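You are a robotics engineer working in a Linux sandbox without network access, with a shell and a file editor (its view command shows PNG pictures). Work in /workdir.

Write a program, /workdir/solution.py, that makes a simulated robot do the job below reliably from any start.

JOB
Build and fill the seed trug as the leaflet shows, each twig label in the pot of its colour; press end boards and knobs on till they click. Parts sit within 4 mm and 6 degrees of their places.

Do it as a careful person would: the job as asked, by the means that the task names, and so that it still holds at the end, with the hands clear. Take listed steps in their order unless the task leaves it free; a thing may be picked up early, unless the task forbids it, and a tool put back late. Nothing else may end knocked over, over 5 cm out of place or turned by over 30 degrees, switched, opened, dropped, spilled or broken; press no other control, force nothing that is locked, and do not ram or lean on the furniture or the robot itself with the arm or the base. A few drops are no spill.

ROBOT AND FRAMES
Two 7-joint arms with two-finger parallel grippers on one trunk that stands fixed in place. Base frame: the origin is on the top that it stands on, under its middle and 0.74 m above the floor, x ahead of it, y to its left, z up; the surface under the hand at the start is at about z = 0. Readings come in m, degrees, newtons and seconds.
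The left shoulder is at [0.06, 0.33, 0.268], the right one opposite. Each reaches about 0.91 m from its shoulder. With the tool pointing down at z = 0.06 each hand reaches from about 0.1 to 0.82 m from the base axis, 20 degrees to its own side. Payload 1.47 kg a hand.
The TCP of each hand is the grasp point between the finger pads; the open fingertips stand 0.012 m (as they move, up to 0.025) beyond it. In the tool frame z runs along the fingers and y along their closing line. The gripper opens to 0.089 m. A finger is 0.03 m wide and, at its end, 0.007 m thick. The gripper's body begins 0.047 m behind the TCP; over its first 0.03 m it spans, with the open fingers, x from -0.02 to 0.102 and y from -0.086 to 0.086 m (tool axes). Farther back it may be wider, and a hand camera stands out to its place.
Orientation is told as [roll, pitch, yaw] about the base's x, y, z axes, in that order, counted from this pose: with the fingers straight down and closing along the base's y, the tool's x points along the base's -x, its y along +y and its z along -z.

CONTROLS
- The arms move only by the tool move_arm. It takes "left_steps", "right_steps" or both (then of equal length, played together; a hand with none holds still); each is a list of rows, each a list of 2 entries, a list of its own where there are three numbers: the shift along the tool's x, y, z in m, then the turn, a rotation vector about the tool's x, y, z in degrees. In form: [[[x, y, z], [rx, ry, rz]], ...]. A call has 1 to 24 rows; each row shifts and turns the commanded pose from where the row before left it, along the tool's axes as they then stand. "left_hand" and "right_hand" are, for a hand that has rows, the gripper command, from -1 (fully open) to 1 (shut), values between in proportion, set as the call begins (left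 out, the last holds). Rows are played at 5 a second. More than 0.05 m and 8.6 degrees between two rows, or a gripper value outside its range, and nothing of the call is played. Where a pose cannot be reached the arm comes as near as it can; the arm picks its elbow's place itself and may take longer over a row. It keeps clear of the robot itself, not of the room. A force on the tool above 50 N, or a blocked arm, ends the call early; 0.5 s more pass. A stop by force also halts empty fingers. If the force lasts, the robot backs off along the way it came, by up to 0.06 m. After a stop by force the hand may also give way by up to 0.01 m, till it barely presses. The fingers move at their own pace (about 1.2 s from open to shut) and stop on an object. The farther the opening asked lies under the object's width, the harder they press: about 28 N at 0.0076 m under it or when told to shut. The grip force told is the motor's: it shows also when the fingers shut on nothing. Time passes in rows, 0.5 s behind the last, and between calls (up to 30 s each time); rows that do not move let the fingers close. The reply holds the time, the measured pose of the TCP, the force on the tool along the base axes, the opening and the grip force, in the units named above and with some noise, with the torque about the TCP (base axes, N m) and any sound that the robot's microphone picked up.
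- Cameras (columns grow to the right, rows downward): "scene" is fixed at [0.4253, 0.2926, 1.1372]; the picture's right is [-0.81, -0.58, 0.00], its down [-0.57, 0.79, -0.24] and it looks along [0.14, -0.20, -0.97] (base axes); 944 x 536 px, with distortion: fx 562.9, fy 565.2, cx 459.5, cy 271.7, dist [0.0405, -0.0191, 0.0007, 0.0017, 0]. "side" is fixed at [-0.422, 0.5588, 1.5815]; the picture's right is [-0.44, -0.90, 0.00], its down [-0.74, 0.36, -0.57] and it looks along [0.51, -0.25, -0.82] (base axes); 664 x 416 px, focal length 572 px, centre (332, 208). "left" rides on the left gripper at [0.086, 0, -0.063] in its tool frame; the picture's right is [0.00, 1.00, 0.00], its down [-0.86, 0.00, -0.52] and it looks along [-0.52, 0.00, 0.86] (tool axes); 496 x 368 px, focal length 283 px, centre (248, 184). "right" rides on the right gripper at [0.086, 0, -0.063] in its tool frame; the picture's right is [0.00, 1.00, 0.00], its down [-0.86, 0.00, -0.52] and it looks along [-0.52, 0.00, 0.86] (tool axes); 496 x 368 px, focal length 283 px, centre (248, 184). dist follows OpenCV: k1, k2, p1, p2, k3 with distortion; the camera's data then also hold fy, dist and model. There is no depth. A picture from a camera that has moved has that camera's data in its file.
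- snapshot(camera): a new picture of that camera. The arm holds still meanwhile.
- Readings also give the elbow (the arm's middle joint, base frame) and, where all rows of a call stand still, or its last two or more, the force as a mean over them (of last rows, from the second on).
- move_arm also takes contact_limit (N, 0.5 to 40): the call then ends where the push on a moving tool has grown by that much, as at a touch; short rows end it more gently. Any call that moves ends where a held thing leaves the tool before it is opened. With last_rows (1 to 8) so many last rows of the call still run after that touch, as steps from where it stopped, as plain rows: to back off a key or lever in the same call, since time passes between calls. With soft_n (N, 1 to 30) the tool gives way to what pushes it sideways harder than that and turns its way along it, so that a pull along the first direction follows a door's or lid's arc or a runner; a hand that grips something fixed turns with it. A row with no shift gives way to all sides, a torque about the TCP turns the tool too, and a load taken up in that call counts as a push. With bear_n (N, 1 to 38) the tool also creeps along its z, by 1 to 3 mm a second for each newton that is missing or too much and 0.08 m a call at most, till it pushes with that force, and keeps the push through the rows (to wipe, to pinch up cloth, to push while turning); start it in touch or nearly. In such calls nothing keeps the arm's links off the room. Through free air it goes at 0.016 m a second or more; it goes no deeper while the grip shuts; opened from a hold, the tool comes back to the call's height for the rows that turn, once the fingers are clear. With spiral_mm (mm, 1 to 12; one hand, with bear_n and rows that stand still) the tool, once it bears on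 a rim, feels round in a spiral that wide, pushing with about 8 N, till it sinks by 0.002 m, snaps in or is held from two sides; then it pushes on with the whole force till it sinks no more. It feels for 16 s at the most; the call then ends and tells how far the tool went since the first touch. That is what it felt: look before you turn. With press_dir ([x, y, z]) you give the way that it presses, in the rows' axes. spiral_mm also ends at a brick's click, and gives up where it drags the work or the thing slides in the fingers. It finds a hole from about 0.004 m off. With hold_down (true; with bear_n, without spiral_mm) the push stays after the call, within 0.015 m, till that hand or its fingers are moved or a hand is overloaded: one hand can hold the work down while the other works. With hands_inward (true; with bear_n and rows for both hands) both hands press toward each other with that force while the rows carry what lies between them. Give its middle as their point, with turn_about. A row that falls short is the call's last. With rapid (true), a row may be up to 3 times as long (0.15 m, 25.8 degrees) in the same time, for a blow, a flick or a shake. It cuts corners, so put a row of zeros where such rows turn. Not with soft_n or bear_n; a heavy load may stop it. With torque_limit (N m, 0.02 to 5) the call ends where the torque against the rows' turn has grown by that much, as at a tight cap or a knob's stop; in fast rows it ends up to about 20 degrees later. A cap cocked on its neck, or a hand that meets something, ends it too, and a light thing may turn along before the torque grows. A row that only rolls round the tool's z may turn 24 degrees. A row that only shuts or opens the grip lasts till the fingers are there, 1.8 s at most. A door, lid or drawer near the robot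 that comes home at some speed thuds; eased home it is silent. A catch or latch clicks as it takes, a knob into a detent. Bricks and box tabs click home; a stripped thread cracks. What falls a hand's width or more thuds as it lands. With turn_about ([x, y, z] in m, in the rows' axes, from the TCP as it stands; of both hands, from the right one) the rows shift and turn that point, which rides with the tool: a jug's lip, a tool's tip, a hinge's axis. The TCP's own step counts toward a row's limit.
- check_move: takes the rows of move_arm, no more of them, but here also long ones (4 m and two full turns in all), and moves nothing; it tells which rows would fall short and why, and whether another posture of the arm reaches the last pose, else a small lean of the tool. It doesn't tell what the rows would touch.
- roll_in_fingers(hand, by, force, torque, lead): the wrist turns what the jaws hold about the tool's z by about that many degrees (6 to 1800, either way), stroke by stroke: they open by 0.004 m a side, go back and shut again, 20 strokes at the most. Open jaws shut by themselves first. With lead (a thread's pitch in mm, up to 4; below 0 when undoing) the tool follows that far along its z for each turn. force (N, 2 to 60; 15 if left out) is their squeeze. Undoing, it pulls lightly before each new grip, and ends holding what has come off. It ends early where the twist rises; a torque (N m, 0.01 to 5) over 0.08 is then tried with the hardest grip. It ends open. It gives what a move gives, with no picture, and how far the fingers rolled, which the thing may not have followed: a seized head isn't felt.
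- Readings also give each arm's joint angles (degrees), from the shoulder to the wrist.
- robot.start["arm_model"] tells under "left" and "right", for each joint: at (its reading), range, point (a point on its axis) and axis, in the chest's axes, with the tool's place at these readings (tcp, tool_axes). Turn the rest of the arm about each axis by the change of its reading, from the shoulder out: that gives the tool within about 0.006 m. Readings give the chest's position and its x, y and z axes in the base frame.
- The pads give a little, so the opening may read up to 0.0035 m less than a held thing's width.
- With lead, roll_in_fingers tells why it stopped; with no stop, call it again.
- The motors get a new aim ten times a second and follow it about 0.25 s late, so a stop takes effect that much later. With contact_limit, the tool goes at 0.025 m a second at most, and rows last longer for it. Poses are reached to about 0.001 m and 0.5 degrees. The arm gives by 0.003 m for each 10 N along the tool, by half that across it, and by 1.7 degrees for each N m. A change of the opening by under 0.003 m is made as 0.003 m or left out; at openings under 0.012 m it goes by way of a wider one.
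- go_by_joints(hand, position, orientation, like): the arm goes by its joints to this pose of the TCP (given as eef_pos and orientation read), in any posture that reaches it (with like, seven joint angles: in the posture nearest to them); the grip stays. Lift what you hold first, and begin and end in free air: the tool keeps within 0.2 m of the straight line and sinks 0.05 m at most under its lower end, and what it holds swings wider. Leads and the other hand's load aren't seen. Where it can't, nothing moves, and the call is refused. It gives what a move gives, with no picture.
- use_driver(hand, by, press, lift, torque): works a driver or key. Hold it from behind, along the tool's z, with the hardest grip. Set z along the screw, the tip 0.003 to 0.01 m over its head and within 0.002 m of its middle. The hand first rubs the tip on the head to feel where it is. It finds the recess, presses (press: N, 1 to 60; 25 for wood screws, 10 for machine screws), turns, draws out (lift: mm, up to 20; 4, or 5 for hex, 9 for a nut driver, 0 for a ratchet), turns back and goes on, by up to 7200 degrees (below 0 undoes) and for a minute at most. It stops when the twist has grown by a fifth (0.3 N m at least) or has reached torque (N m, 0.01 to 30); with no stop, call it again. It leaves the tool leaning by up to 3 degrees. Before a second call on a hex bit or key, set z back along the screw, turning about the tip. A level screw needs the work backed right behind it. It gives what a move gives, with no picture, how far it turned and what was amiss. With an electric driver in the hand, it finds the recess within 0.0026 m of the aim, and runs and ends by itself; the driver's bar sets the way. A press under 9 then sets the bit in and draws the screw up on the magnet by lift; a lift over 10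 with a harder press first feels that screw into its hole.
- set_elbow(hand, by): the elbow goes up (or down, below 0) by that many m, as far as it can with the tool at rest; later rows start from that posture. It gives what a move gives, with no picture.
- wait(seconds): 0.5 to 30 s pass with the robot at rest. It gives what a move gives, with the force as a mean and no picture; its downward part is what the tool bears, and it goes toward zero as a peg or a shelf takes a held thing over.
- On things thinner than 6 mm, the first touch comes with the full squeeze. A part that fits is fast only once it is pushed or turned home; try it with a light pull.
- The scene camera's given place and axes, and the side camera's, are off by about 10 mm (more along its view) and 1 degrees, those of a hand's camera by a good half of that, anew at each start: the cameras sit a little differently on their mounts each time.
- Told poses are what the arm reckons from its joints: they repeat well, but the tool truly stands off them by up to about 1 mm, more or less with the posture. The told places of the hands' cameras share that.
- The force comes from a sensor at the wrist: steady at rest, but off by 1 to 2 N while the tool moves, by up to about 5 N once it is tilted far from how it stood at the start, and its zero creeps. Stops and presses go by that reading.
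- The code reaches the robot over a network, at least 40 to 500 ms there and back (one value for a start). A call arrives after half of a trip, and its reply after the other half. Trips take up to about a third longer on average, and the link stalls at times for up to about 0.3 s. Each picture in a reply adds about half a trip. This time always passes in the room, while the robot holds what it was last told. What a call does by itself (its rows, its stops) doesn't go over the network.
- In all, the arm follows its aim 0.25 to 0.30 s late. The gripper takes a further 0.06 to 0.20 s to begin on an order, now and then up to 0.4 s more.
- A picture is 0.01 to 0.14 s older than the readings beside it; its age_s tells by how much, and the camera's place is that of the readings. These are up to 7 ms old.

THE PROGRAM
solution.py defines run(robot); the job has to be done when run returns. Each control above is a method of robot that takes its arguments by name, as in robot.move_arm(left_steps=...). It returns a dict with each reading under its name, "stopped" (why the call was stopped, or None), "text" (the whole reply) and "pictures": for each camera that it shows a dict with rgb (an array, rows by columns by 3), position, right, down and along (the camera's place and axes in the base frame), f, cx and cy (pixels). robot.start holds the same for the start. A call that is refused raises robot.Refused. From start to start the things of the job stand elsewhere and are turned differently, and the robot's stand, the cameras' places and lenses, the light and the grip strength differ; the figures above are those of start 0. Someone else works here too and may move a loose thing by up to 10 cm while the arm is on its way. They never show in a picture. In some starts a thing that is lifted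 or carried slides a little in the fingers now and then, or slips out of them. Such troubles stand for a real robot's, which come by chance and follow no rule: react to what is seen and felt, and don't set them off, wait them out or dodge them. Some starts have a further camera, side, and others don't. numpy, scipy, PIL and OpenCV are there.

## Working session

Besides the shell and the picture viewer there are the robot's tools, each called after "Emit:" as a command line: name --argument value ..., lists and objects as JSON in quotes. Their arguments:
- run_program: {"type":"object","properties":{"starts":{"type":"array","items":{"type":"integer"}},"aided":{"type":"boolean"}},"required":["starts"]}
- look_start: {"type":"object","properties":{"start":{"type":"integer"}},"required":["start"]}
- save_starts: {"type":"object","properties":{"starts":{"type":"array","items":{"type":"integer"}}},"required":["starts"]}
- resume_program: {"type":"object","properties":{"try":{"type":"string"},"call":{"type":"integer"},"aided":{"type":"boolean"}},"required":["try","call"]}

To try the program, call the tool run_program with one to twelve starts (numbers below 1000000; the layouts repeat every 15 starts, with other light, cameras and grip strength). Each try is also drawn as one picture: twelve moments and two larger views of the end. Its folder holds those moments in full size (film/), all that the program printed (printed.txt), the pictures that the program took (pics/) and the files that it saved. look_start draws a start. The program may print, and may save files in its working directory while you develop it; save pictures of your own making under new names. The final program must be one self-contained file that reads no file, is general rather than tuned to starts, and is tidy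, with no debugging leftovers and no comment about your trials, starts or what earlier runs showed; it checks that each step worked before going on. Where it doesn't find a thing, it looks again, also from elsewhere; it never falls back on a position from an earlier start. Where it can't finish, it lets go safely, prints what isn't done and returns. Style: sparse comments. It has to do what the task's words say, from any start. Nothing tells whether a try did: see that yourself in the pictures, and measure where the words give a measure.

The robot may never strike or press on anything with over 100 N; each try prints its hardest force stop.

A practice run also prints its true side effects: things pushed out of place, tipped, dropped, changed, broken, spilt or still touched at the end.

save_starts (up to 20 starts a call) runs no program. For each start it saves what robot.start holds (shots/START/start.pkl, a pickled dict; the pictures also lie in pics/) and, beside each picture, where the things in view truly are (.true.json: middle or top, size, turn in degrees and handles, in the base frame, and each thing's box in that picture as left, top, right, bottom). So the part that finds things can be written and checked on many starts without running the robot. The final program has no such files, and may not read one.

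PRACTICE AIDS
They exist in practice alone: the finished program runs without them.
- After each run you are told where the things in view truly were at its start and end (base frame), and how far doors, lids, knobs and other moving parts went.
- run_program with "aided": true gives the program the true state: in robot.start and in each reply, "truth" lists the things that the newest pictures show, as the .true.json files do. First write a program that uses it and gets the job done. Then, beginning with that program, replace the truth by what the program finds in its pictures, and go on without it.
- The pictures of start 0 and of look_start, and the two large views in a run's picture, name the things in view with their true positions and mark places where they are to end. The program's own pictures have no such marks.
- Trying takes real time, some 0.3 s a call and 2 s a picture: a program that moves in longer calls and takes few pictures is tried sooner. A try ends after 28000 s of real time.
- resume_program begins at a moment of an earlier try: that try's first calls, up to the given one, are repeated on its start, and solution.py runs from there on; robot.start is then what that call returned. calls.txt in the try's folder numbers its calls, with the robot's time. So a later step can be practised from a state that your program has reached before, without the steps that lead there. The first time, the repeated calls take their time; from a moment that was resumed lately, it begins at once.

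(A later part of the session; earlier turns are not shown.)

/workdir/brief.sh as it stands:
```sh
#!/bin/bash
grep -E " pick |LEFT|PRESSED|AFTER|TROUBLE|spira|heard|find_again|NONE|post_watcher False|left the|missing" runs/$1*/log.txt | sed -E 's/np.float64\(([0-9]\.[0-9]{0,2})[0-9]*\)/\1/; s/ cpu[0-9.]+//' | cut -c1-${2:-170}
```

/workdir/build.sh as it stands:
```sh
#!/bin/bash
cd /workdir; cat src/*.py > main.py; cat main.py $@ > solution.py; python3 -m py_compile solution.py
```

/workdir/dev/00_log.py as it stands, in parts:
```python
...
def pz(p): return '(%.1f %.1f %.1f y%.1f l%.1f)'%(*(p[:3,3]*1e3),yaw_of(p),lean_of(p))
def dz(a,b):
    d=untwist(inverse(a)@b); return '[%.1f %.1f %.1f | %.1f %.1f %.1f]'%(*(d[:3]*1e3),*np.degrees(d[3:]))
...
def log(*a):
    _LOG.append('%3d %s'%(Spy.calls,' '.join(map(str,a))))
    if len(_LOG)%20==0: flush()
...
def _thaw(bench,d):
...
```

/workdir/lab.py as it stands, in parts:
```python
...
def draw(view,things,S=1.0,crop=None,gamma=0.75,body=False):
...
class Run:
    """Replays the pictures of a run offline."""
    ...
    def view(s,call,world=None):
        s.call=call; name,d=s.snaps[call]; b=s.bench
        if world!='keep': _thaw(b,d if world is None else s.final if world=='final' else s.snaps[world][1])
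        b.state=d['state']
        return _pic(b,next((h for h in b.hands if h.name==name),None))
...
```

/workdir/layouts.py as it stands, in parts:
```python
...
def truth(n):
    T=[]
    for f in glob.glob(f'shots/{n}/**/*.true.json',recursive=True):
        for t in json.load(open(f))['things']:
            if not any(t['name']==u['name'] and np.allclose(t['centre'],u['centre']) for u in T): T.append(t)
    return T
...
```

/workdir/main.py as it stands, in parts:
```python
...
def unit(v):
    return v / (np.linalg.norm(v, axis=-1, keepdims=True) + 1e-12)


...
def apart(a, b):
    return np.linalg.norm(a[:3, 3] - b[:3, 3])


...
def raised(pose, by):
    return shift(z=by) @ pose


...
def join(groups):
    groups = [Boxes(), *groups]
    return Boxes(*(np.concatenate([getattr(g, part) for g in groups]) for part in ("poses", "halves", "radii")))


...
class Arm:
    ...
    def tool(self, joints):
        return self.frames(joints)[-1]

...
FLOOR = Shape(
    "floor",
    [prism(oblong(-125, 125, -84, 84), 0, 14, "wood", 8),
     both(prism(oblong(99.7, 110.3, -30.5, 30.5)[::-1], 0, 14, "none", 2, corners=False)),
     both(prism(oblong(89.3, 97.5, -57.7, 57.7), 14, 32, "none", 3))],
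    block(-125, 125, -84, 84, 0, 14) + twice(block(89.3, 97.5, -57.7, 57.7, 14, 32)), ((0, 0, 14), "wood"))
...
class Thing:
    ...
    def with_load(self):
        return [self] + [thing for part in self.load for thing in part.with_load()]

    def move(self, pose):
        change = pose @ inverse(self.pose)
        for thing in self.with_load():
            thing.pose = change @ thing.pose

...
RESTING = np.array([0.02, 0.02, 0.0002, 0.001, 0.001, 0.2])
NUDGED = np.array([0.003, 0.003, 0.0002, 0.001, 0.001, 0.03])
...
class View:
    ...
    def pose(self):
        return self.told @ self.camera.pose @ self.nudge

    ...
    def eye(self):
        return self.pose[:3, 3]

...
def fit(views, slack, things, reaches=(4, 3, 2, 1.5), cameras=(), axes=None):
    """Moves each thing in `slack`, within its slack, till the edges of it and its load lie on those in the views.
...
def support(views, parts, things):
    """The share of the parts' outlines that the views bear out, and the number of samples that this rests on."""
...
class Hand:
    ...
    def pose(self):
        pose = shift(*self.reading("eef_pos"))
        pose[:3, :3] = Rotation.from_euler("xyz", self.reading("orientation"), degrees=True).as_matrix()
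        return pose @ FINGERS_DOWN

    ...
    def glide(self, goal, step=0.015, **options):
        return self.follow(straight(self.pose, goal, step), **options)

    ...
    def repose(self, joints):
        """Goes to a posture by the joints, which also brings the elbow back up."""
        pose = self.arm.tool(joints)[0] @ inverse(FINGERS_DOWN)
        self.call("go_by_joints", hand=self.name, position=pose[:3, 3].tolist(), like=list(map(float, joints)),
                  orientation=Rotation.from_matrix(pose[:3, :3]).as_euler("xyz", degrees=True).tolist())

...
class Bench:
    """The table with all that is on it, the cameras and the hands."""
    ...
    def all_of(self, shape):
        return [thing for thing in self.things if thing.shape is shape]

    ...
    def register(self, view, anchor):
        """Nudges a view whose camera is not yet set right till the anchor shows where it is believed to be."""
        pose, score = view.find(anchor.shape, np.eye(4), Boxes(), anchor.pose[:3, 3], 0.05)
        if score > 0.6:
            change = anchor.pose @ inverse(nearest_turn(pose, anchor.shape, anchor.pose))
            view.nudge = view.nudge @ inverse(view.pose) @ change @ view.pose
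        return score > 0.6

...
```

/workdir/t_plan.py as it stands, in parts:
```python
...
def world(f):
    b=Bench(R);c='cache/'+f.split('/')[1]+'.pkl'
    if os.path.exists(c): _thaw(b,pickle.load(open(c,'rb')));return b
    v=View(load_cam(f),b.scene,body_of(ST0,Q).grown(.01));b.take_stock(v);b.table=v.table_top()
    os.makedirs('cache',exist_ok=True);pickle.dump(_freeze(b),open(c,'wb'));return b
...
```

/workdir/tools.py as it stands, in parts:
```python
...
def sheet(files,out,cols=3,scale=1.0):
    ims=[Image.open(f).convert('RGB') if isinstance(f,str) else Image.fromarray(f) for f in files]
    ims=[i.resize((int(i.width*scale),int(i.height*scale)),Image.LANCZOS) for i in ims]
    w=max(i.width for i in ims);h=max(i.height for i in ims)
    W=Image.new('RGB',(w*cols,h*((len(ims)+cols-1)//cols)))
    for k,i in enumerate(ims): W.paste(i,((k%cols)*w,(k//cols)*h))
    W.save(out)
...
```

Emit:
run_program --starts '[0]' --aided true

```text
start 0: the program ran to its end; ended at 3 s after 1 calls; force stops 0; side effects: none; picture: runs/016_start0/film.png
truly, at the start (base frame, m): trug floor middle [0.509, 0.02, 0.016], turned 0.0 degrees; side slat middle [0.189, -0.046, 0.029], turned 174.0 degrees; side slat middle [0.183, -0.098, 0.029], turned 174.0 degrees; pot plate middle [0.772, -0.035, 0.012], turned 177.0 degrees; red thumb pot middle [0.835, 0.201, 0.023], turned 154.0 degrees; red twig label middle [0.207, 0.035, 0.049], turned 173.0 degrees; yellow thumb pot middle [0.1, 0.133, 0.023], turned -73.0 degrees; yellow twig label middle [0.088, 0.05, 0.049], turned 173.0 degrees; blue thumb pot middle [0.229, -0.213, 0.023], turned -89.0 degrees; blue twig label middle [0.286, 0.025, 0.049], turned 173.0 degrees; purple thumb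 pot middle [0.216, 0.153, 0.023], turned 89.0 degrees; purple twig label middle [0.128, 0.045, 0.049], turned 173.0 degrees; white thumb pot middle [0.503, 0.222, 0.023], turned 51.0 degrees; white twig label middle [0.167, 0.04, 0.049], turned 173.0 degrees; green thumb pot middle [0.62, 0.287, 0.023], turned 168.0 degrees; green twig label middle [0.247, 0.03, 0.049], turned 173.0 degrees
truly, at the end (base frame, m): trug floor middle [0.509, 0.02, 0.016], turned 0.0 degrees; side slat middle [0.189, -0.046, 0.029], turned 174.0 degrees; side slat middle [0.183, -0.098, 0.029], turned 174.0 degrees; pot plate middle [0.772, -0.035, 0.012], turned 177.0 degrees; red thumb pot middle [0.835, 0.201, 0.023], turned 154.0 degrees; red twig label middle [0.207, 0.035, 0.049], turned 173.0 degrees; yellow thumb pot middle [0.1, 0.133, 0.023], turned -73.0 degrees; yellow twig label middle [0.088, 0.05, 0.049], turned 173.0 degrees; blue thumb pot middle [0.229, -0.213, 0.023], turned -89.0 degrees; blue twig label middle [0.286, 0.025, 0.049], turned 173.0 degrees; purple thumb pot middle [0.216, 0.153, 0.023], turned 89.0 degrees; purple twig label middle [0.128, 0.045, 0.049], turned 173.0 degrees; white thumb pot middle [0.503, 0.222, 0.023], turned 51.0 degrees; white twig label middle [0.167, 0.04, 0.049], turned 173.0 degrees; green thumb pot middle [0.62, 0.287, 0.023], turned 168.0 degrees; green twig label middle [0.247, 0.03, 0.049], turned 173.0 degrees
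[  79.6  -32.4  -50.6  131.   -25.7   72.7 -138. ] [ 0.63578126 -0.59863784  0.18678307] 1.0
time: 2.8
left_eef_pos: [0.4378, 0.151, 0.2693]
left_orientation: [0.0, 0.0, 0.0]
left_ft_force: [0.1, 0.0, -0.1]
left_moment: [0.0, 0.01, 0.0]
left_grip_width: 0.0887
left_grasp_force: 0.0
left_joint angles: [75.4, -16.5, -45.0, 121.8, -12.3, 70.4, -144.2]
left_elbow: [0.084, 0.3849, 0.559]
right_eef_pos: [0.6361, -0.5985, 0.1862]
right_orientation: [-0.2, 0.0, -145.0]
right_ft_force: [0.0, 0.0, 0.1]
right_moment: [0.0, -0.01, -0.01]
right_grip_width: 0.0887
right_grasp_force: 0.0
right_joint angles: [-25.2, 35.3, 0.3, 74.6, -0.1, 70.4, -59.9]
right_elbow: [0.252, -0.42, 0.4771]
chest position: [-0.0001, -0.0002, 0.268]
chest axes: [[1.0, -0.0002, 0.0], [0.0002, 1.0, 0.0], [0.0, 0.0, 1.0]] 2.8
```

```bash
cd /workdir && ls runs/016_start0/film
```

```text
00_0s.png
01_0s.png
02_0s.png
03_0s.png
04_0s.png
05_0s.png
06_3s.png
07_3s.png
08_3s.png
09_3s.png
10_3s.png
11_3s.png
```

```bash
cd /workdir && cat > dev/joints.py <<'E'
def run(robot):
    b=Bench(robot)
    for h in b.hands:
        h.glide(raised(h.pose,0.1),0.03); h.repose(h.parked)
    h=b.hands[1]; rng=np.random.default_rng(1); n=0
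    while n<40:
        q=h.joints; s=rng.choice([0.03,0.15,0.5,1])
        goal=np.array([rng.uniform(-90,25),rng.uniform(-30,30),0,rng.uniform(45,110),rng.uniform(-30,30),rng.uniform(50,100),rng.uniform(-165,165)])
        goal=q+(goal-q)*s
        P=h.arm.tool(np.linspace(q,goal,30))[:,:3,3]
        if P[:,2].min()<0.32 or np.hypot(P[:,0],P[:,1]).min()<0.4: continue
        n+=1
        d=unit(P[-1]-P[0]); dev=np.linalg.norm(np.cross(P-P[0],d),axis=1).max(); sink=min(P[0,2],P[-1,2])-P[:,2].min()
        t=b.state['time']
        try:
            h.repose(goal); r='%.1f s miss %.1f %.1fmm'%(b.state['time']-t,abs(h.joints-goal).max(),1e3*np.linalg.norm(h.pose[:3,3]-P[-1]))
        except Trouble as e: r=str(e)
        print((goal-q).round().astype(int).tolist(),'len %.2f dev %.2f sink %.2f'%(np.linalg.norm(np.diff(P,axis=0),axis=1).sum(),dev,sink),r)
E
./build.sh dev/joints.py
```

```text
(no output)
```

Emit:
run_program --starts '[0]' --aided true

```text
start 0: the program ran to its end; ended at 83 s after 44 calls; force stops 0; side effects: none; picture: runs/017_start0/film.png
truly, at the start (base frame, m): trug floor middle [0.509, 0.02, 0.016], turned 0.0 degrees; side slat middle [0.189, -0.046, 0.029], turned 174.0 degrees; side slat middle [0.183, -0.098, 0.029], turned 174.0 degrees; pot plate middle [0.772, -0.035, 0.012], turned 177.0 degrees; red thumb pot middle [0.835, 0.201, 0.023], turned 154.0 degrees; red twig label middle [0.207, 0.035, 0.049], turned 173.0 degrees; yellow thumb pot middle [0.1, 0.133, 0.023], turned -73.0 degrees; yellow twig label middle [0.088, 0.05, 0.049], turned 173.0 degrees; blue thumb pot middle [0.229, -0.213, 0.023], turned -89.0 degrees; blue twig label middle [0.286, 0.025, 0.049], turned 173.0 degrees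; purple thumb pot middle [0.216, 0.153, 0.023], turned 89.0 degrees; purple twig label middle [0.128, 0.045, 0.049], turned 173.0 degrees; white thumb pot middle [0.503, 0.222, 0.023], turned 51.0 degrees; white twig label middle [0.167, 0.04, 0.049], turned 173.0 degrees; green thumb pot middle [0.62, 0.287, 0.023], turned 168.0 degrees; green twig label middle [0.247, 0.03, 0.049], turned 173.0 degrees
truly, at the end (base frame, m): trug floor middle [0.509, 0.02, 0.016], turned 0.0 degrees; side slat middle [0.189, -0.046, 0.029], turned 174.0 degrees; side slat middle [0.183, -0.098, 0.029], turned 174.0 degrees; pot plate middle [0.772, -0.035, 0.012], turned 177.0 degrees; red thumb pot middle [0.835, 0.201, 0.023], turned 154.0 degrees; red twig label middle [0.207, 0.035, 0.049], turned 173.0 degrees; yellow thumb pot middle [0.1, 0.133, 0.023], turned -73.0 degrees; yellow twig label middle [0.088, 0.05, 0.049], turned 173.0 degrees; blue thumb pot middle [0.229, -0.213, 0.023], turned -89.0 degrees; blue twig label middle [0.286, 0.025, 0.049], turned 173.0 degrees; purple thumb pot middle [0.216, 0.153, 0.023], turned 89.0 degrees; purple twig label middle [0.128, 0.045, 0.049], turned 173.0 degrees; white thumb pot middle [0.503, 0.222, 0.023], turned 51.0 degrees; white twig label middle [0.167, 0.04, 0.049], turned 173.0 degrees; green thumb pot middle [0.62, 0.287, 0.023], turned 168.0 degrees; green twig label middle [0.247, 0.03, 0.049], turned 173.0 degrees
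iss 0.9 0.7mm
[-1, 0, 0, -1, 1, 0, 2] len 0.01 dev 0.00 sink 0.00 0.8 s miss 0.4 0.7mm
[9, -19, 1, -40, 24, 8, 98] len 0.53 dev 0.07 sink 0.00 2.9 s miss 3.3 0.8mm
[-1, 0, 0, 0, 0, 0, 0] len 0.01 dev 0.00 sink 0.00 0.9 s miss 0.5 0.2mm
[-64, 27, -1, 47, 6, -35, -129] len 0.88 dev 0.18 sink 0.00 3.3 s miss 5.9 0.6mm
[11, -2, 1, -2, -9, 4, 22] len 0.11 dev 0.00 sink 0.00 2.0 s miss 2.4 0.8mm
[63, 3, 3, -34, -4, -1, 95] len 0.75 dev 0.11 sink 0.00 3.5 s miss 5.2 1.4mm
[-90, 10, -5, -5, -22, 5, -46] len 1.16 dev 0.24 sink 0.00 3.4 s miss 3.4 1.2mm
[18, -25, 2, 3, 0, -5, -9] len 0.36 dev 0.03 sink 0.00 1.3 s miss 4.7 2.6mm
[1, 1, 0, 1, 0, 1, 0] len 0.02 dev 0.00 sink 0.00 1.6 s miss 0.5 0.6mm
[0, 0, 0, 0, 1, 0, -4] len 0.01 dev 0.00 sink 0.00 0.9 s miss 0.4 0.7mm
[-15, -11, -3, 36, 16, -6, -90] len 0.24 dev 0.01 sink 0.00 2.6 s miss 4.1 0.8mm
[2, 0, 0, 0, 0, 1, 0] len 0.02 dev 0.00 sink 0.00 0.8 s miss 0.7 0.7mm
[6, 1, 0, -6, -4, 1, -3] len 0.06 dev 0.00 sink 0.00 1.0 s miss 2.7 1.3mm
[25, 21, 0, 4, 5, 15, 38] len 0.38 dev 0.03 sink 0.00 1.6 s miss 0.3 0.8mm
[10, 1, 0, -2, -6, 0, -13] len 0.07 dev 0.00 sink 0.00 1.9 s miss 4.6 0.7mm
[2, 1, -1, -4, 1, 0, -15] len 0.03 dev 0.00 sink 0.00 1.9 s miss 1.9 0.4mm
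[2, 0, 0, -1, 0, -1, 3] len 0.02 dev 0.00 sink 0.00 0.9 s miss 0.8 1.1mm
[-2, -13, -3, 7, -7, 13, 36] len 0.12 dev 0.00 sink 0.00 1.5 s miss 1.0 0.4mm
[1, 0, 0, -1, 0, 0, -3] len 0.01 dev 0.00 sink 0.00 0.8 s miss 0.5 0.4mm
[1, 0, 0, 0, 0, -1, 0] len 0.01 dev 0.00 sink 0.00 0.9 s miss 0.6 0.4mm
[28, -13, -2, -14, 15, -11, 56] len 0.38 dev 0.04 sink 0.00 1.9 s miss 0.2 0.6mm
[0, 1, 0, 0, -1, 0, -6] len 0.02 dev 0.00 sink 0.00 0.9 s miss 0.9 0.6mm
[-1, 0, 0, -1, -1, 0, -3] len 0.01 dev 0.00 sink 0.00 0.8 s miss 0.7 0.5mm
[2, 3, 0, 3, 0, 1, -18] len 0.07 dev 0.00 sink 0.00 1.2 s miss 0.9 0.7mm
[-8, -2, 0, 4, -2, 2, -3] len 0.07 dev 0.00 sink 0.00 1.7 s miss 1.2 0.5mm
[-3, -14, 2, -29, -1, 2, -141] len 0.38 dev 0.03 sink 0.00 4.4 s miss 0.6 0.5mm
[-2, 1, 0, 0, 0, 0, 0] len 0.01 dev 0.00 sink 0.00 0.8 s miss 1.0 0.5mm
[-65, 8, 0, 0, -7, -5, 264] len 0.40 dev 0.06 sink 0.00 5.9 s miss 1.7 0.4mm
[13, 4, 0, 6, 3, -3, -41] len 0.14 dev 0.01 sink 0.00 1.7 s miss 0.5 0.5mm
[24, -9, 0, 20, -21, -6, -179] len 0.13 dev 0.00 sink 0.00 4.3 s miss 2.4 0.6mm
[21, 17, 1, 0, -6, 4, 65] len 0.26 dev 0.02 sink 0.00 2.2 s miss 1.2 1.0mm
[-1, 0, 0, -1, 0, 0, -1] len 0.02 dev 0.00 sink 0.00 0.8 s miss 0.8 0.2mm
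[1, 0, 0, -1, 1, 0, -4] len 0.02 dev 0.00 sink 0.00 0.9 s miss 0.3 0.4mm
```

```bash
cd /workdir && ./brief.sh 015_start0 150 | grep -E "find_again|TROUBLE|NONE"; cat > t_n.py <<'E'
from lab import *
# support of every free-standing thing in every hand picture of a run, before and after fitting
r=Run(sys.argv[1]); 
for c in r.calls:
    if c<22: continue
    v=r.view(c); b=r.bench; out=[]
    for t in b.things:
        if t.carrier or any(h.held is t for h in b.hands): continue
        s0,n=support([v],t.with_load(),b.things)
        if n<12: continue
        p=t.pose; fit([v],{t:NUDGED},b.things,(6,4,2.5,1.5)); s1,n1=support([v],t.with_load(),b.things); d=apart(p,t.pose)*1e3; t.move(p); v.nudge=np.eye(4)
        if s1<0.6 or d>3: out.append(f'{t} n{n} {s0:.2f}>{s1:.2f} d{d:.1f} @{apart(v.pose,p):.2f}')
    if out: print(c,v.name if hasattr(v,'name') else '',' ; '.join(out))
E
OMP_NUM_THREADS=1 python3 t_n.py 015_start0
```

```text
 23 find_again pot plate False (771.1 -33.7 9.0 y176.5 l0.0)
 23 find_again pot plate True (786.0 -39.4 9.1 y175.4 l0.0)
 23 find_again pot False (832.6 202.0 0.0 y-0.0 l0.0)
 23 find_again pot plate False (786.0 -39.4 9.1 y175.4 l0.0)
 23 find_again pot plate False (786.0 -39.4 9.1 y175.4 l0.0)
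 63 route NONE
 63 route NONE
 82 route NONE
 86 find_again blue pot True (226.2 -216.9 -0.0 y0.9 l0.0)
155 find_again end rack False (518.2 -136.1 0.4 y5.3 l0.1)
162 find_again red pot True (830.3 202.1 0.0 y-4.8 l0.0)
190 route NONE
195 find_again purple pot True (216.1 153.2 -0.0 y0.8 l0.0)
206 find_again slat rack False (184.1 -73.0 0.1 y173.9 l0.0)
209 find_again slat rack False (184.1 -73.0 0.1 y173.9 l0.0)
209 find_again blue pot False (233.3 -207.5 -0.2 y1.2 l0.0)
213 find_again slat rack False (184.1 -73.0 0.1 y173.9 l0.0)
213 find_again blue pot False (233.3 -207.5 -0.2 y1.2 l0.0)
218 route NONE
222 find_again leaflet False (489.1 -283.7 -0.2 y178.7 l0.0)
222 find_again blue pot True (224.3 -212.3 -0.2 y1.1 l0.0)
224 find_again leaflet False (489.1 -283.7 -0.2 y178.7 l0.0)
235 find_again leaflet False (489.1 -283.7 -0.2 y178.7 l0.0)
238 find_again leaflet False (489.1 -283.7 -0.2 y178.7 l0.0)
242 find_again leaflet False (489.1 -283.7 -0.2 y178.7 l0.0)
250 TROUBLE the right arm fell short
257 find_again white pot False (503.5 223.4 0.2 y-0.0 l0.0)
257 TROUBLE the white pot is not where it was
262 find_again green pot True (617.2 286.4 -0.0 y-0.5 l0.0)
322 route NONE
327 find_again knob True (158.8 -193.9 0.0 y-0.4 l0.0)
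340 find_again knob True (143.2 -211.0 0.0 y2.0 l0.0)
345 route NONE
363 find_again knob True (143.4 -211.3 -0.2 y1.1 l0.0)
372 find_again label holder False (187.0 37.2 0.2 y172.8 l0.1)
375 find_again label holder False (187.0 37.2 0.2 y172.8 l0.1)
386 find_again handle True (767.9 -158.1 -0.3 y0.7 l0.0)
398 find_again leaflet False (494.9 -285.4 -0.1 y-179.7 l0.1)
401 find_again leaflet False (494.9 -285.4 -0.1 y-179.7 l0.1)
404 find_again leaflet False (494.9 -285.4 -0.1 y-179.7 l0.1)
409 find_again leaflet False (494.9 -285.4 -0.1 y-179.7 l0.1)
416 find_again leaflet False (494.9 -285.4 -0.1 y-179.7 l0.1)
416 find_again knob True (143.7 -210.6 -0.1 y0.1 l0.0)
419 route NONE
421 route NONE
421 TROUBLE no free way for the right arm
421 route NONE
23  floor n124 0.23>0.99 d8.2 @0.34 ; leaflet n20 0.30>0.89 d3.4 @0.46 ; pot plate n136 0.22>0.86 d6.7 @0.55 ; end rack n144 0.15>0.12 d0.6 @0.38 ; handle n35 0.26>0.43 d6.8 @0.58 ; knob n32 0.28>0.31 d1.2 @0.29
30  knob n28 0.32>0.97 d4.5 @0.27
33  slat rack n77 0.61>0.68 d4.4 @0.50
41  pot plate n160 0.34>0.84 d4.5 @0.28
52  leaflet n23 0.22>0.82 d5.7 @0.50
67  leaflet n76 0.22>0.61 d5.7 @0.50 ; end rack n39 0.26>0.95 d3.0 @0.35 ; slat rack n27 0.15>0.36 d5.6 @0.53 ; label holder n264 0.58>0.89 d5.4 @0.49 ; yellow pot n34 0.32>0.82 d3.9 @0.56 ; purple pot n50 0.34>1.00 d3.4 @0.46 ; blue pot n43 0.40>0.79 d5.8 @0.57 ; knob n16 0.00>0.00 d1.0 @0.63
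76  leaflet n76 0.22>0.65 d5.5 @0.50 ; slat rack n57 0.21>0.38 d6.4 @0.53 ; label holder n291 0.63>0.87 d4.4 @0.49 ; blue pot n43 0.40>0.79 d5.9 @0.57 ; knob n33 0.27>0.30 d0.7 @0.63
80  floor n91 0.55>0.87 d3.8 @0.26 ; leaflet n76 0.22>0.63 d5.7 @0.50 ; end rack n39 0.28>0.97 d3.0 @0.35 ; slat rack n57 0.23>0.57 d6.3 @0.53 ; label holder n287 0.64>0.91 d4.3 @0.49 ; blue pot n43 0.60>0.81 d3.9 @0.56 ; knob n33 0.33>0.21 d2.5 @0.63
81  leaflet n38 0.82>1.00 d3.4 @0.49 ; blue pot n41 0.10>0.80 d5.8 @0.44
86  label holder n110 0.32>0.96 d3.7 @0.25 ; blue pot n40 0.20>0.17 d1.0 @0.21 ; knob n32 0.41>0.84 d3.4 @0.24
95  yellow pot n19 0.16>0.50 d5.1 @0.63 ; purple pot n33 0.36>0.97 d4.0 @0.58
96  floor n33 0.21>0.95 d3.4 @0.19 ; leaflet n26 0.27>0.92 d4.6 @0.31 ; end rack n63 0.29>0.29 d1.8 @0.19
98  yellow pot n12 0.50>0.55 d0.7 @0.63 ; purple pot n33 0.36>0.94 d4.0 @0.58
103  purple pot n33 0.39>0.97 d3.9 @0.58
104  end rack n44 0.39>0.39 d1.0 @0.16
107  purple pot n33 0.36>0.97 d4.0 @0.58
111  yellow pot n22 0.05>0.68 d4.7 @0.31
119  purple pot n38 0.26>0.97 d4.2 @0.48
120  floor n36 0.06>0.26 d3.4 @0.19
122  purple pot n38 0.26>0.97 d4.2 @0.48
123  floor n35 0.09>0.35 d2.8 @0.19
126  purple pot n38 0.29>0.97 d4.2 @0.48
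127  floor n21 0.38>0.58 d2.3 @0.15
130  purple pot n38 0.26>0.97 d4.2 @0.48
131  white pot n41 0.56>0.55 d1.3 @0.25
144  floor n196 0.37>0.47 d2.4 @0.33 ; leaflet n142 0.58>0.92 d4.3 @0.61 ; end rack n36 0.19>0.97 d8.1 @0.46 ; handle n47 0.06>0.89 d6.8 @0.58 ; blue pot n40 0.38>0.79 d7.5 @0.58 ; knob n34 0.24>0.76 d3.2 @0.41
145  leaflet n28 0.32>1.00 d5.3 @0.43
150  leaflet n100 0.86>0.71 d6.2 @0.61 ; handle n44 0.05>0.88 d4.5 @0.57 ; blue pot n39 0.54>0.82 d3.5 @0.57 ; knob n34 0.18>0.76 d3.2 @0.41
151  floor n28 0.04>0.38 d1.2 @0.18
154  floor n166 0.42>0.55 d2.7 @0.33 ; leaflet n103 0.39>0.65 d5.8 @0.60
158  floor n334 0.43>0.71 d4.0 @0.33 ; leaflet n149 0.59>0.66 d5.1 @0.60 ; end rack n36 0.19>1.00 d8.0 @0.46
159  leaflet n61 0.00>0.54 d7.3 @0.44
162  red pot n24 0.21>0.21 d0.4 @0.22
174  purple pot n25 0.40>0.96 d3.3 @0.63 ; knob n34 0.26>1.00 d3.4 @0.41
175  floor n143 0.29>0.49 d2.2 @0.23 ; end rack n46 0.37>0.89 d4.1 @0.23
177  purple pot n24 0.42>1.00 d3.2 @0.63 ; knob n34 0.35>1.00 d3.5 @0.41
178  end rack n48 0.31>0.84 d3.9 @0.23
180  purple pot n25 0.44>1.00 d3.2 @0.63
181  end rack n45 0.31>0.91 d4.1 @0.23
184  purple pot n24 0.42>0.96 d3.2 @0.63
185  end rack n36 0.06>0.39 d2.5 @0.20
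188  purple pot n25 0.44>0.96 d3.2 @0.63
189  leaflet n39 0.00>0.00 d0.0 @0.39 ; handle n14 0.14>0.07 d0.9 @0.34
195  label holder n113 0.27>0.87 d3.2 @0.21 ; purple pot n16 0.38>0.31 d0.2 @0.22
205  floor n334 0.34>0.56 d3.6 @0.28 ; leaflet n86 0.22>0.74 d6.6 @0.55 ; end rack n14 0.00>0.93 d3.9 @0.40 ; slat rack n14 0.29>0.36 d4.3 @0.57 ; handle n30 0.13>0.67 d6.7 @0.41 ; blue pot n18 0.17>0.52 d4.6 @0.61
208  end rack n18 0.00>0.84 d4.3 @0.40 ; slat rack n16 0.31>0.12 d2.2 @0.57 ; handle n30 0.33>0.68 d4.2 @0.42 ; blue pot n20 0.50>0.50 d0.8 @0.61
212  end rack n12 0.08>1.00 d4.0 @0.40 ; slat rack n16 0.31>0.36 d4.2 @0.57 ; blue pot n20 0.50>0.50 d0.8 @0.61
216  end rack n23 0.09>0.86 d4.7 @0.40 ; slat rack n16 0.31>0.25 d4.1 @0.57 ; blue pot n20 0.50>0.50 d0.8 @0.61
222  leaflet n30 0.00>0.00 d0.0 @0.27 ; slat rack n44 0.14>0.82 d3.2 @0.28 ; blue pot n46 0.09>0.12 d1.3 @0.21 ; knob n32 0.28>1.00 d3.7 @0.25
224  leaflet n28 0.00>0.00 d0.0 @0.27 ; slat rack n32 0.28>0.85 d4.0 @0.27 ; blue pot n54 0.48>0.51 d1.5 @0.21
234  leaflet n19 0.00>0.00 d0.0 @0.24 ; slat rack n58 0.72>0.72 d3.0 @0.50
235  floor n141 0.24>0.46 d0.7 @0.18 ; end rack n21 0.10>1.00 d5.1 @0.19 ; knob n12 0.67>0.85 d3.9 @0.24
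237  leaflet n19 0.00>0.00 d0.0 @0.24 ; slat rack n58 0.57>0.83 d3.9 @0.50
238  end rack n20 0.40>0.40 d0.9 @0.19 ; knob n12 0.67>1.00 d4.2 @0.23
241  leaflet n19 0.00>0.00 d0.0 @0.24
242  end rack n17 0.47>0.47 d0.7 @0.16
245  leaflet n19 0.00>0.00 d0.0 @0.24
246  leaflet n25 0.00>0.00 d0.0 @0.31 ; end rack n24 0.42>1.00 d5.1 @0.22 ; knob n15 0.47>1.00 d3.9 @0.26
251  floor n112 0.42>0.48 d7.0 @0.88 ; white pot n27 0.56>1.00 d5.3 @0.72
257  floor n33 0.15>1.00 d5.4 @0.24 ; purple pot n12 0.58>1.00 d3.8 @0.38 ; green pot n33 0.18>0.67 d3.4 @0.24 ; white pot n54 0.39>0.39 d0.2 @0.20
258  purple pot n12 0.58>1.00 d3.8 @0.38 ; white pot n54 0.37>0.39 d0.1 @0.20
259  leaflet n26 0.58>0.54 d0.5 @0.69
262  green pot n54 0.17>0.32 d2.4 @0.20 ; white pot n21 0.24>0.95 d4.2 @0.28
271  floor n314 0.36>0.65 d4.0 @0.26
272  floor n170 0.28>0.55 d1.8 @0.17
275  floor n161 0.41>0.54 d0.4 @0.17
279  floor n129 0.41>0.44 d0.6 @0.13
283  end rack n12 0.08>0.35 d3.4 @0.27
297  leaflet n46 0.00>0.60 d7.5 @0.42
300  leaflet n48 0.40>0.87 d3.8 @0.43
307  end rack n13 0.46>0.54 d0.5 @0.27 ; handle n37 0.00>0.54 d2.6 @0.32
326  floor n353 0.22>0.67 d5.4 @0.31 ; leaflet n106 0.03>0.71 d7.4 @0.58 ; end rack n28 0.18>0.96 d6.9 @0.43 ; slat rack n35 0.49>0.85 d3.2 @0.54 ; handle n41 0.05>0.95 d3.6 @0.48 ; knob n24 0.21>0.21 d4.2 @0.66
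329  leaflet n105 0.04>0.73 d7.2 @0.58 ; end rack n29 0.17>0.96 d6.1 @0.43 ; slat rack n35 0.54>0.85 d3.1 @0.54
332  leaflet n103 0.06>0.69 d7.5 @0.58 ; end rack n25 0.20>0.74 d4.8 @0.43 ; slat rack n34 0.62>0.80 d3.1 @0.54
336  leaflet n135 0.04>0.79 d3.3 @0.58 ; end rack n29 0.21>0.93 d6.1 @0.43
337  handle n13 0.00>0.07 d1.7 @0.37 ; knob n14 0.00>0.00 d0.2 @0.54
340  knob n34 0.15>0.35 d4.1 @0.41
348  leaflet n102 0.05>0.80 d10.0 @0.58 ; end rack n29 0.14>0.93 d6.9 @0.43 ; slat rack n41 0.51>0.73 d3.2 @0.54 ; knob n23 0.26>0.83 d6.5 @0.66
351  leaflet n103 0.04>0.86 d11.2 @0.58 ; end rack n29 0.21>0.89 d7.1 @0.43 ; slat rack n42 0.48>0.71 d3.1 @0.54 ; knob n24 0.21>0.80 d5.7 @0.65
355  floor n381 0.38>0.67 d3.0 @0.30 ; leaflet n101 0.16>0.91 d10.8 @0.58 ; end rack n29 0.24>0.89 d6.7 @0.43 ; slat rack n42 0.45>0.76 d3.2 @0.54 ; knob n23 0.22>0.88 d3.7 @0.65
359  leaflet n125 0.19>0.82 d10.6 @0.58 ; end rack n29 0.21>0.89 d6.8 @0.43 ; slat rack n42 0.48>0.71 d3.0 @0.54
363  knob n33 0.39>0.33 d0.5 @0.38
371  leaflet n134 0.31>0.60 d7.6 @0.59 ; end rack n22 0.32>0.45 d1.8 @0.45 ; handle n22 0.18>0.64 d6.1 @0.58 ; label holder n12 0.00>0.36 d1.5 @0.36
372  slat rack n54 0.69>0.57 d0.4 @0.43
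374  end rack n17 0.06>0.43 d2.3 @0.45 ; label holder n12 0.17>0.27 d1.5 @0.36
375  slat rack n52 0.63>0.60 d0.4 @0.42
378  end rack n12 0.17>0.42 d2.4 @0.45
382  end rack n19 0.05>0.42 d2.2 @0.45 ; handle n22 0.68>0.57 d1.2 @0.57 ; label holder n12 0.00>0.36 d1.5 @0.36
386  handle n68 0.12>0.12 d0.5 @0.18
397  floor n414 0.32>0.56 d2.9 @0.26 ; leaflet n118 0.17>0.51 d12.6 @0.51 ; end rack n39 0.05>0.90 d3.7 @0.38 ; knob n34 0.21>0.90 d6.6 @0.57
398  leaflet n36 0.00>0.15 d4.0 @0.42
400  floor n400 0.42>0.57 d1.9 @0.26 ; leaflet n123 0.19>0.49 d12.7 @0.51 ; end rack n39 0.10>0.93 d3.6 @0.38
401  leaflet n34 0.00>0.16 d3.7 @0.41
403  floor n399 0.41>0.59 d1.9 @0.26 ; leaflet n128 0.23>0.50 d12.6 @0.51 ; end rack n39 0.13>0.85 d3.7 @0.38
404  leaflet n38 0.00>0.20 d3.5 @0.42
408  leaflet n89 0.24>0.34 d7.7 @0.51
409  leaflet n28 0.00>0.00 d0.0 @0.40
412  floor n411 0.42>0.58 d2.1 @0.26 ; leaflet n99 0.27>0.26 d7.2 @0.51 ; end rack n12 0.08>0.83 d3.0 @0.38
413  leaflet n48 0.00>0.19 d3.2 @0.43 ; end rack n70 0.03>0.99 d3.0 @0.33
416  leaflet n14 0.00>0.00 d0.0 @0.26 ; knob n28 0.07>0.32 d3.7 @0.36 ; knob n32 0.22>1.00 d3.2 @0.17
```

```bash
cd /workdir && grep -h calibrate runs/015_start*/log.txt | cut -c1-420; cat > t_b.py <<'E'
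from lab import *
r=Run(sys.argv[1]); W=pickle.load(open(r.dir+'/world.pkl','rb')); b=r.bench
first=[int(l.split()[0]) for l in open(r.dir+'/log.txt') if ' pick ' in l][0]
calls=[c for c in r.calls if c<first-5]
_thaw(b,W); views=[r.view(c,'keep') for c in calls]
print(calls)
cams=[h.camera for h in b.hands]+[b.scene]
print([dz(np.eye(4),c.pose) for c in cams])
print([ '%.2f'%support([v],b.things,b.things)[0] for v in views])
t=time.time()
fit(views,{t:RESTING for t in b.things if not t.carrier},b.things,(6,4,3,2,1.5),cams); print(time.time()-t)
print([dz(np.eye(4),c.pose) for c in cams])
print([ '%.2f'%support([v],b.things,b.things)[0] for v in views]); print([dz(np.eye(4),v.nudge) for v in views])
for t in b.things:
    if not t.carrier: print(t,pz(t.pose),'%.2f'%support(views,t.with_load(),b.things)[0])
E
OMP_NUM_THREADS=1 python3 t_b.py 015_start0
```

```text
 23 calibrate True [10.8 3.7 8.2 | 1.6 0.0 0.2] [1.5 3.0 -7.9 | 0.1 -0.1 -0.1] [0.4 -3.7 6.5 | -0.3 -0.2 -1.0] nudges [0.3 0.4 0.2 | -0.1 0.0 -0.0] [0.1 -1.2 -0.3 | 0.1 0.0 0.0] [-0.6 0.2 0.0 | 0.0 -0.1 -0.0] [0.4 0.1 -0.0 | -0.0 0.0 -0.0] [-0.1 0.1 0.1 | -0.0 0.0 -0.0] [-0.2 -0.3 -0.1 | 0.0 -0.0 0.0] [0.0 0.0 0.0 | -0.0 -0.0 -0.0] cpu2.3
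 21 calibrate True [-4.3 4.5 -6.7 | 0.4 0.2 -0.3] [-0.6 -3.5 9.5 | -0.5 -0.3 0.1] [0.0 0.2 2.0 | -0.3 -0.1 -0.3] nudges [0.0 0.8 0.6 | -0.1 -0.0 0.0] [-0.5 -0.8 -0.8 | 0.1 -0.1 0.0] [0.8 0.1 0.2 | -0.0 0.1 -0.0] [-0.1 0.6 0.8 | -0.0 -0.0 -0.0] [0.3 -1.1 -1.9 | 0.1 -0.0 0.0] [0.3 0.5 1.1 | -0.1 0.1 0.0] [0.0 0.0 0.0 | -0.0 -0.0 -0.0] cpu4.3
 22 calibrate True [0.1 5.6 -3.6 | -0.6 0.5 0.3] [1.8 3.9 -8.1 | -0.1 0.1 0.4] [-0.7 -2.0 7.1 | 0.8 0.2 -0.3] nudges [-0.4 0.1 0.5 | -0.0 -0.0 -0.0] [0.2 -0.4 -0.2 | 0.0 0.0 0.0] [0.1 0.4 -0.3 | -0.0 0.0 0.0] [0.5 -0.3 -0.4 | 0.0 0.0 0.0] [-0.6 -0.0 0.0 | -0.0 -0.0 -0.0] [-0.0 0.3 0.2 | -0.0 0.0 0.0] [-0.0 -0.0 0.0 | 0.0 0.0 -0.0] cpu2.2
[5, 8, 11, 13, 16, 19, 23, 25, 28, 30]
['[10.8 3.7 8.2 | 1.6 0.0 0.2]', '[1.5 3.0 -7.9 | 0.1 -0.1 -0.1]', '[0.4 -3.7 6.5 | -0.3 -0.2 -1.0]']
['0.89', '0.45', '0.38', '0.36', '0.94', '0.91', '0.93', '0.88', '0.84', '0.85']
1.476064682006836
['[8.5 -4.8 10.9 | 0.0 0.1 0.1]', '[1.3 3.1 -7.8 | 0.2 -0.1 -0.2]', '[1.3 -7.4 5.3 | -0.5 -0.2 -1.1]']
['0.90', '0.91', '0.94', '0.93', '0.96', '0.94', '0.94', '0.88', '0.93', '0.86']
['[0.0 -0.0 0.0 | -0.0 -0.0 -0.0]', '[-0.4 -0.3 0.6 | -0.0 0.0 -0.0]', '[-0.1 -1.1 -0.4 | 0.1 -0.0 -0.0]', '[0.3 1.0 -0.4 | -0.0 0.0 -0.0]', '[0.8 -0.4 -0.3 | -0.0 0.1 0.0]', '[-0.3 0.6 0.3 | 0.0 -0.0 0.0]', '[-0.4 -0.6 -0.0 | 0.0 -0.0 -0.0]', '[-0.0 0.3 0.2 | 0.0 0.0 -0.0]', '[0.3 0.4 0.3 | -0.0 -0.0 0.1]', '[-0.2 0.1 -0.2 | -0.0 -0.1 0.0]']
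floor (509.4 20.4 -0.1 y179.9 l0.1) 0.98
leaflet (491.7 -302.7 -0.3 y179.9 l0.0) 0.91
pot plate (772.6 -34.7 9.0 y176.9 l0.0) 0.83
end rack (519.3 -134.7 -0.0 y5.8 l0.1) 0.96
slat rack (186.2 -71.6 -0.0 y173.9 l0.0) 0.92
handle (778.6 -157.9 -0.0 y0.9 l0.0) 1.00
label holder (187.3 37.5 -0.1 y173.0 l0.0) 0.88
yellow pot (99.9 133.1 0.1 y-14.5 l0.0) 0.80
purple pot (215.5 153.8 0.2 y-10.7 l0.0) 0.90
green pot (621.0 288.0 -0.0 y-3.8 l0.0) 0.94
red pot (835.8 202.4 0.1 y-0.0 l0.0) 0.90
blue pot (229.3 -213.2 0.1 y-0.9 l0.0) 0.76
white pot (503.6 223.1 0.3 y1.7 l0.0) 0.96
knob (144.4 -211.0 0.0 y-0.7 l0.0) 1.00
knob (350.1 -66.8 -0.1 y-2.5 l0.0) 0.96
```

```bash
cd /workdir && cat > t_b2.py <<'E'
from lab import *
for name in sys.argv[1:]:
    r=Run(name); b=r.bench; calls=r.calls[:7]
    for reaches in ((6,4,3,2,1.5),(8,8,6,4,3,2,1.5),(6,6,6,4,4,3,2,1.5)):
        _thaw(b,r.snaps[calls[1]][1]); fl=b.all_of(FLOOR)[0]; b.things=[fl]
        cams=[h.camera for h in b.hands]+[b.scene]
        for c in cams: c.pose=np.eye(4); c.table=None
        views=[r.view(c,'keep') for c in calls]
        views=[v for v in views[1:]+views[:1] if b.register(v,fl)]
        fit(views,{fl:RESTING*2},[fl],reaches,cams)
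        print(name,len(reaches),' '.join('%.2f'%support([v],[fl],[fl])[0] for v in views),*[dz(np.eye(4),c.pose) for c in cams[:2]])
E
OMP_NUM_THREADS=1 python3 t_b2.py 015_start0 015_start1 008_start15 008_start17 008_start19 008_start22 008_start24 008_start26
```

```text
015_start0 5 0.77 0.73 0.69 1.00 0.90 1.00 1.00 [9.4 0.3 8.1 | 0.9 -0.1 0.2] [1.3 3.4 -8.0 | 0.2 -0.1 0.1]
015_start0 7 1.00 0.90 1.00 1.00 0.90 1.00 1.00 [8.3 -4.9 10.6 | -0.0 0.1 0.1] [1.4 2.9 -7.9 | 0.1 -0.1 -0.1]
015_start0 8 1.00 0.90 1.00 1.00 0.90 1.00 1.00 [8.4 -4.9 10.6 | -0.0 0.2 0.1] [1.4 2.9 -7.9 | 0.1 -0.1 -0.1]
015_start1 5 0.99 0.97 1.00 0.97 0.68 1.00 0.70 [-4.3 4.5 -6.7 | 0.4 0.2 -0.3] [-0.7 -3.5 9.5 | -0.4 -0.3 0.2]
015_start1 7 0.99 0.96 1.00 0.97 0.99 1.00 0.70 [-4.6 4.5 -6.6 | 0.4 0.1 -0.3] [-0.5 -2.0 11.0 | -0.4 -0.4 0.1]
015_start1 8 0.99 0.97 1.00 0.97 0.68 1.00 0.70 [-4.3 4.5 -6.7 | 0.4 0.1 -0.3] [-0.6 -3.3 9.6 | -0.4 -0.3 0.2]Traceback (most recent call last):
  File "/workdir/t_b2.py", line 3, in <module>
    r=Run(name); b=r.bench; calls=r.calls[:7]
  File "/workdir/lab.py", line 28, in __init__
    s.dir=glob.glob(f'/workdir/runs/{name}*')[0]; s.snaps,s.final=pickle.load(open(s.dir+'/snaps.pkl','rb')); s.start=ST0
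                                                                              ~~~~^^^^^^^^^^^^^^^^^^^^^^^^^
FileNotFoundError: [Errno 2] No such file or directory: '/workdir/runs/008_start15/snaps.pkl'
```

```bash
cd /workdir && cat layouts.py | head -30; python3 - <<'E'
import json,glob
for s in range(15):
    d=json.load(open(glob.glob(f'shots/{s}/pics/*scene*.true.json')[0]))
    d=d if isinstance(d,list) else d.get('things',d)
    print(s,[(t['name'][-5:],[round(x,2) for x in t['middle'][:2]],[v for k,v in t.items() if 'turn' in k][0]) for t in d if any(k in t['name'] for k in('floor','slat','plate','red twig'))])
E
```

```text
from lab import *
NAMES={'trug floor':FLOOR,'side slat':SLAT,'pot plate':PLATE,'thumb pot':POT,'twig label':LABEL}
def truth(n):
    T=[]
    for f in glob.glob(f'shots/{n}/**/*.true.json',recursive=True):
        for t in json.load(open(f))['things']:
            if not any(t['name']==u['name'] and np.allclose(t['centre'],u['centre']) for u in T): T.append(t)
    return T
if __name__=='__main__':
    for n in range(15):
        T=truth(n); print(n,len(T),sorted({t['name'] for t in T if 'pot' not in t['name'] and 'label' not in t['name']}),sum('thumb' in t['name'] for t in T),sum('label' in t['name'] for t in T))Traceback (most recent call last):
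  File "<stdin>", line 5, in <module>
KeyError: 'middle'
```

```bash
cd /workdir && cat > t_x.py <<'E'
from layouts import *
for s in range(15):
    print(s,[(t['name'][-5:],[round(x,2) for x in t['centre'][:2]],[v for k,v in t.items() if 'turn' in k or 'yaw' in k][0]) for t in truth(s) if any(k in t['name'] for k in('floor','plate','red twig'))])
print(truth(0)[0]); 
E
python3 t_x.py; ls v | head -50
```

```text
0 [('floor', [0.51, 0.02], 0.0), ('plate', [0.77, -0.04], 177.0), ('label', [0.21, 0.04], 173.0)]
1 [('floor', [0.5, 0.04], 174.0), ('plate', [0.76, -0.02], 180.0), ('label', [0.25, -0.04], -180.0)]
2 [('floor', [0.49, 0.03], -178.0), ('plate', [0.75, -0.04], -180.0), ('label', [0.24, 0.04], 169.0)]
3 [('floor', [0.46, 0.1], -88.0), ('plate', [0.74, 0.01], -165.0), ('label', [0.2, 0.07], -179.0)]
4 [('floor', [0.47, 0.03], -179.0), ('plate', [0.74, -0.07], 168.0), ('label', [0.22, 0.04], 166.0)]
5 [('floor', [0.42, -0.02], -3.0), ('plate', [0.16, 0.02], 6.0), ('label', [0.7, -0.04], 5.0)]
6 [('floor', [0.49, 0.12], -172.0), ('plate', [0.77, -0.03], -171.0), ('label', [0.21, 0.03], -178.0)]
7 [('floor', [0.44, 0.22], -27.0), ('plate', [0.78, -0.01], -160.0), ('label', [0.27, 0.01], -179.0)]
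8 [('floor', [0.59, 0.03], 180.0), ('plate', [0.86, -0.01], 153.0), ('label', [0.29, 0.03], 178.0)]
9 [('floor', [0.49, 0.01], 178.0), ('plate', [0.75, -0.02], -176.0), ('label', [0.23, 0.02], 180.0)]
10 [('floor', [0.49, 0.11], -74.0), ('plate', [0.8, -0.01], 170.0), ('label', [0.22, -0.02], 174.0)]
11 [('floor', [0.43, -0.12], -106.0), ('plate', [0.19, 0.03], 4.0), ('label', [0.69, -0.03], 11.0)]
12 [('floor', [0.48, 0.02], -178.0), ('plate', [0.79, -0.0], 164.0), ('label', [0.23, 0.03], 174.0)]
13 [('floor', [0.6, 0.01], 178.0), ('plate', [0.86, 0.02], 169.0), ('label', [0.28, 0.04], 179.0)]
14 [('floor', [0.49, 0.18], 116.0), ('plate', [0.74, -0.01], 179.0), ('label', [0.19, 0.05], 178.0)]
{'name': 'trug floor', 'centre': [0.509, 0.02, 0.016], 'size': [0.25, 0.168, 0.032], 'yaw': 0.0, 'tilt': 0, 'foot_top_z': [0.0, 0.032], 'box': [331, 178, 401, 254]}
a.png
b.png
c.png
cal005.pkl
d.png
m0.png
m1.png
m2.png
m3.png
parked.png
```

```bash
cd /workdir && cat > t_x.py <<'E'
from lab import *
r=Run('015_start3'); ims=[]
for c in r.calls[1:7]:
    v=r.view(c); ims.append(draw(v,[],1.0))
sheet(ims,'v/a.png',cols=3)
E
python3 t_x.py; ls runs/002_start13/pics runs/003_start0/pics | head -70
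```

```text
runs/002_start13/pics:
000_left.json
000_left.png
000_right.json
000_right.png
000_scene.json
000_scene.png
000_side.json
000_side.png

runs/003_start0/pics:
000_left.json
000_left.png
000_right.json
000_right.png
000_scene.json
000_scene.png
000_side.json
000_side.png
003_scene.json
003_scene.png
006_left.json
006_left.png
008_left.json
008_left.png
011_left.json
011_left.png
013_left.json
013_left.png
015_left.json
015_left.png
017_left.json
017_left.png
020_left.json
020_left.png
```

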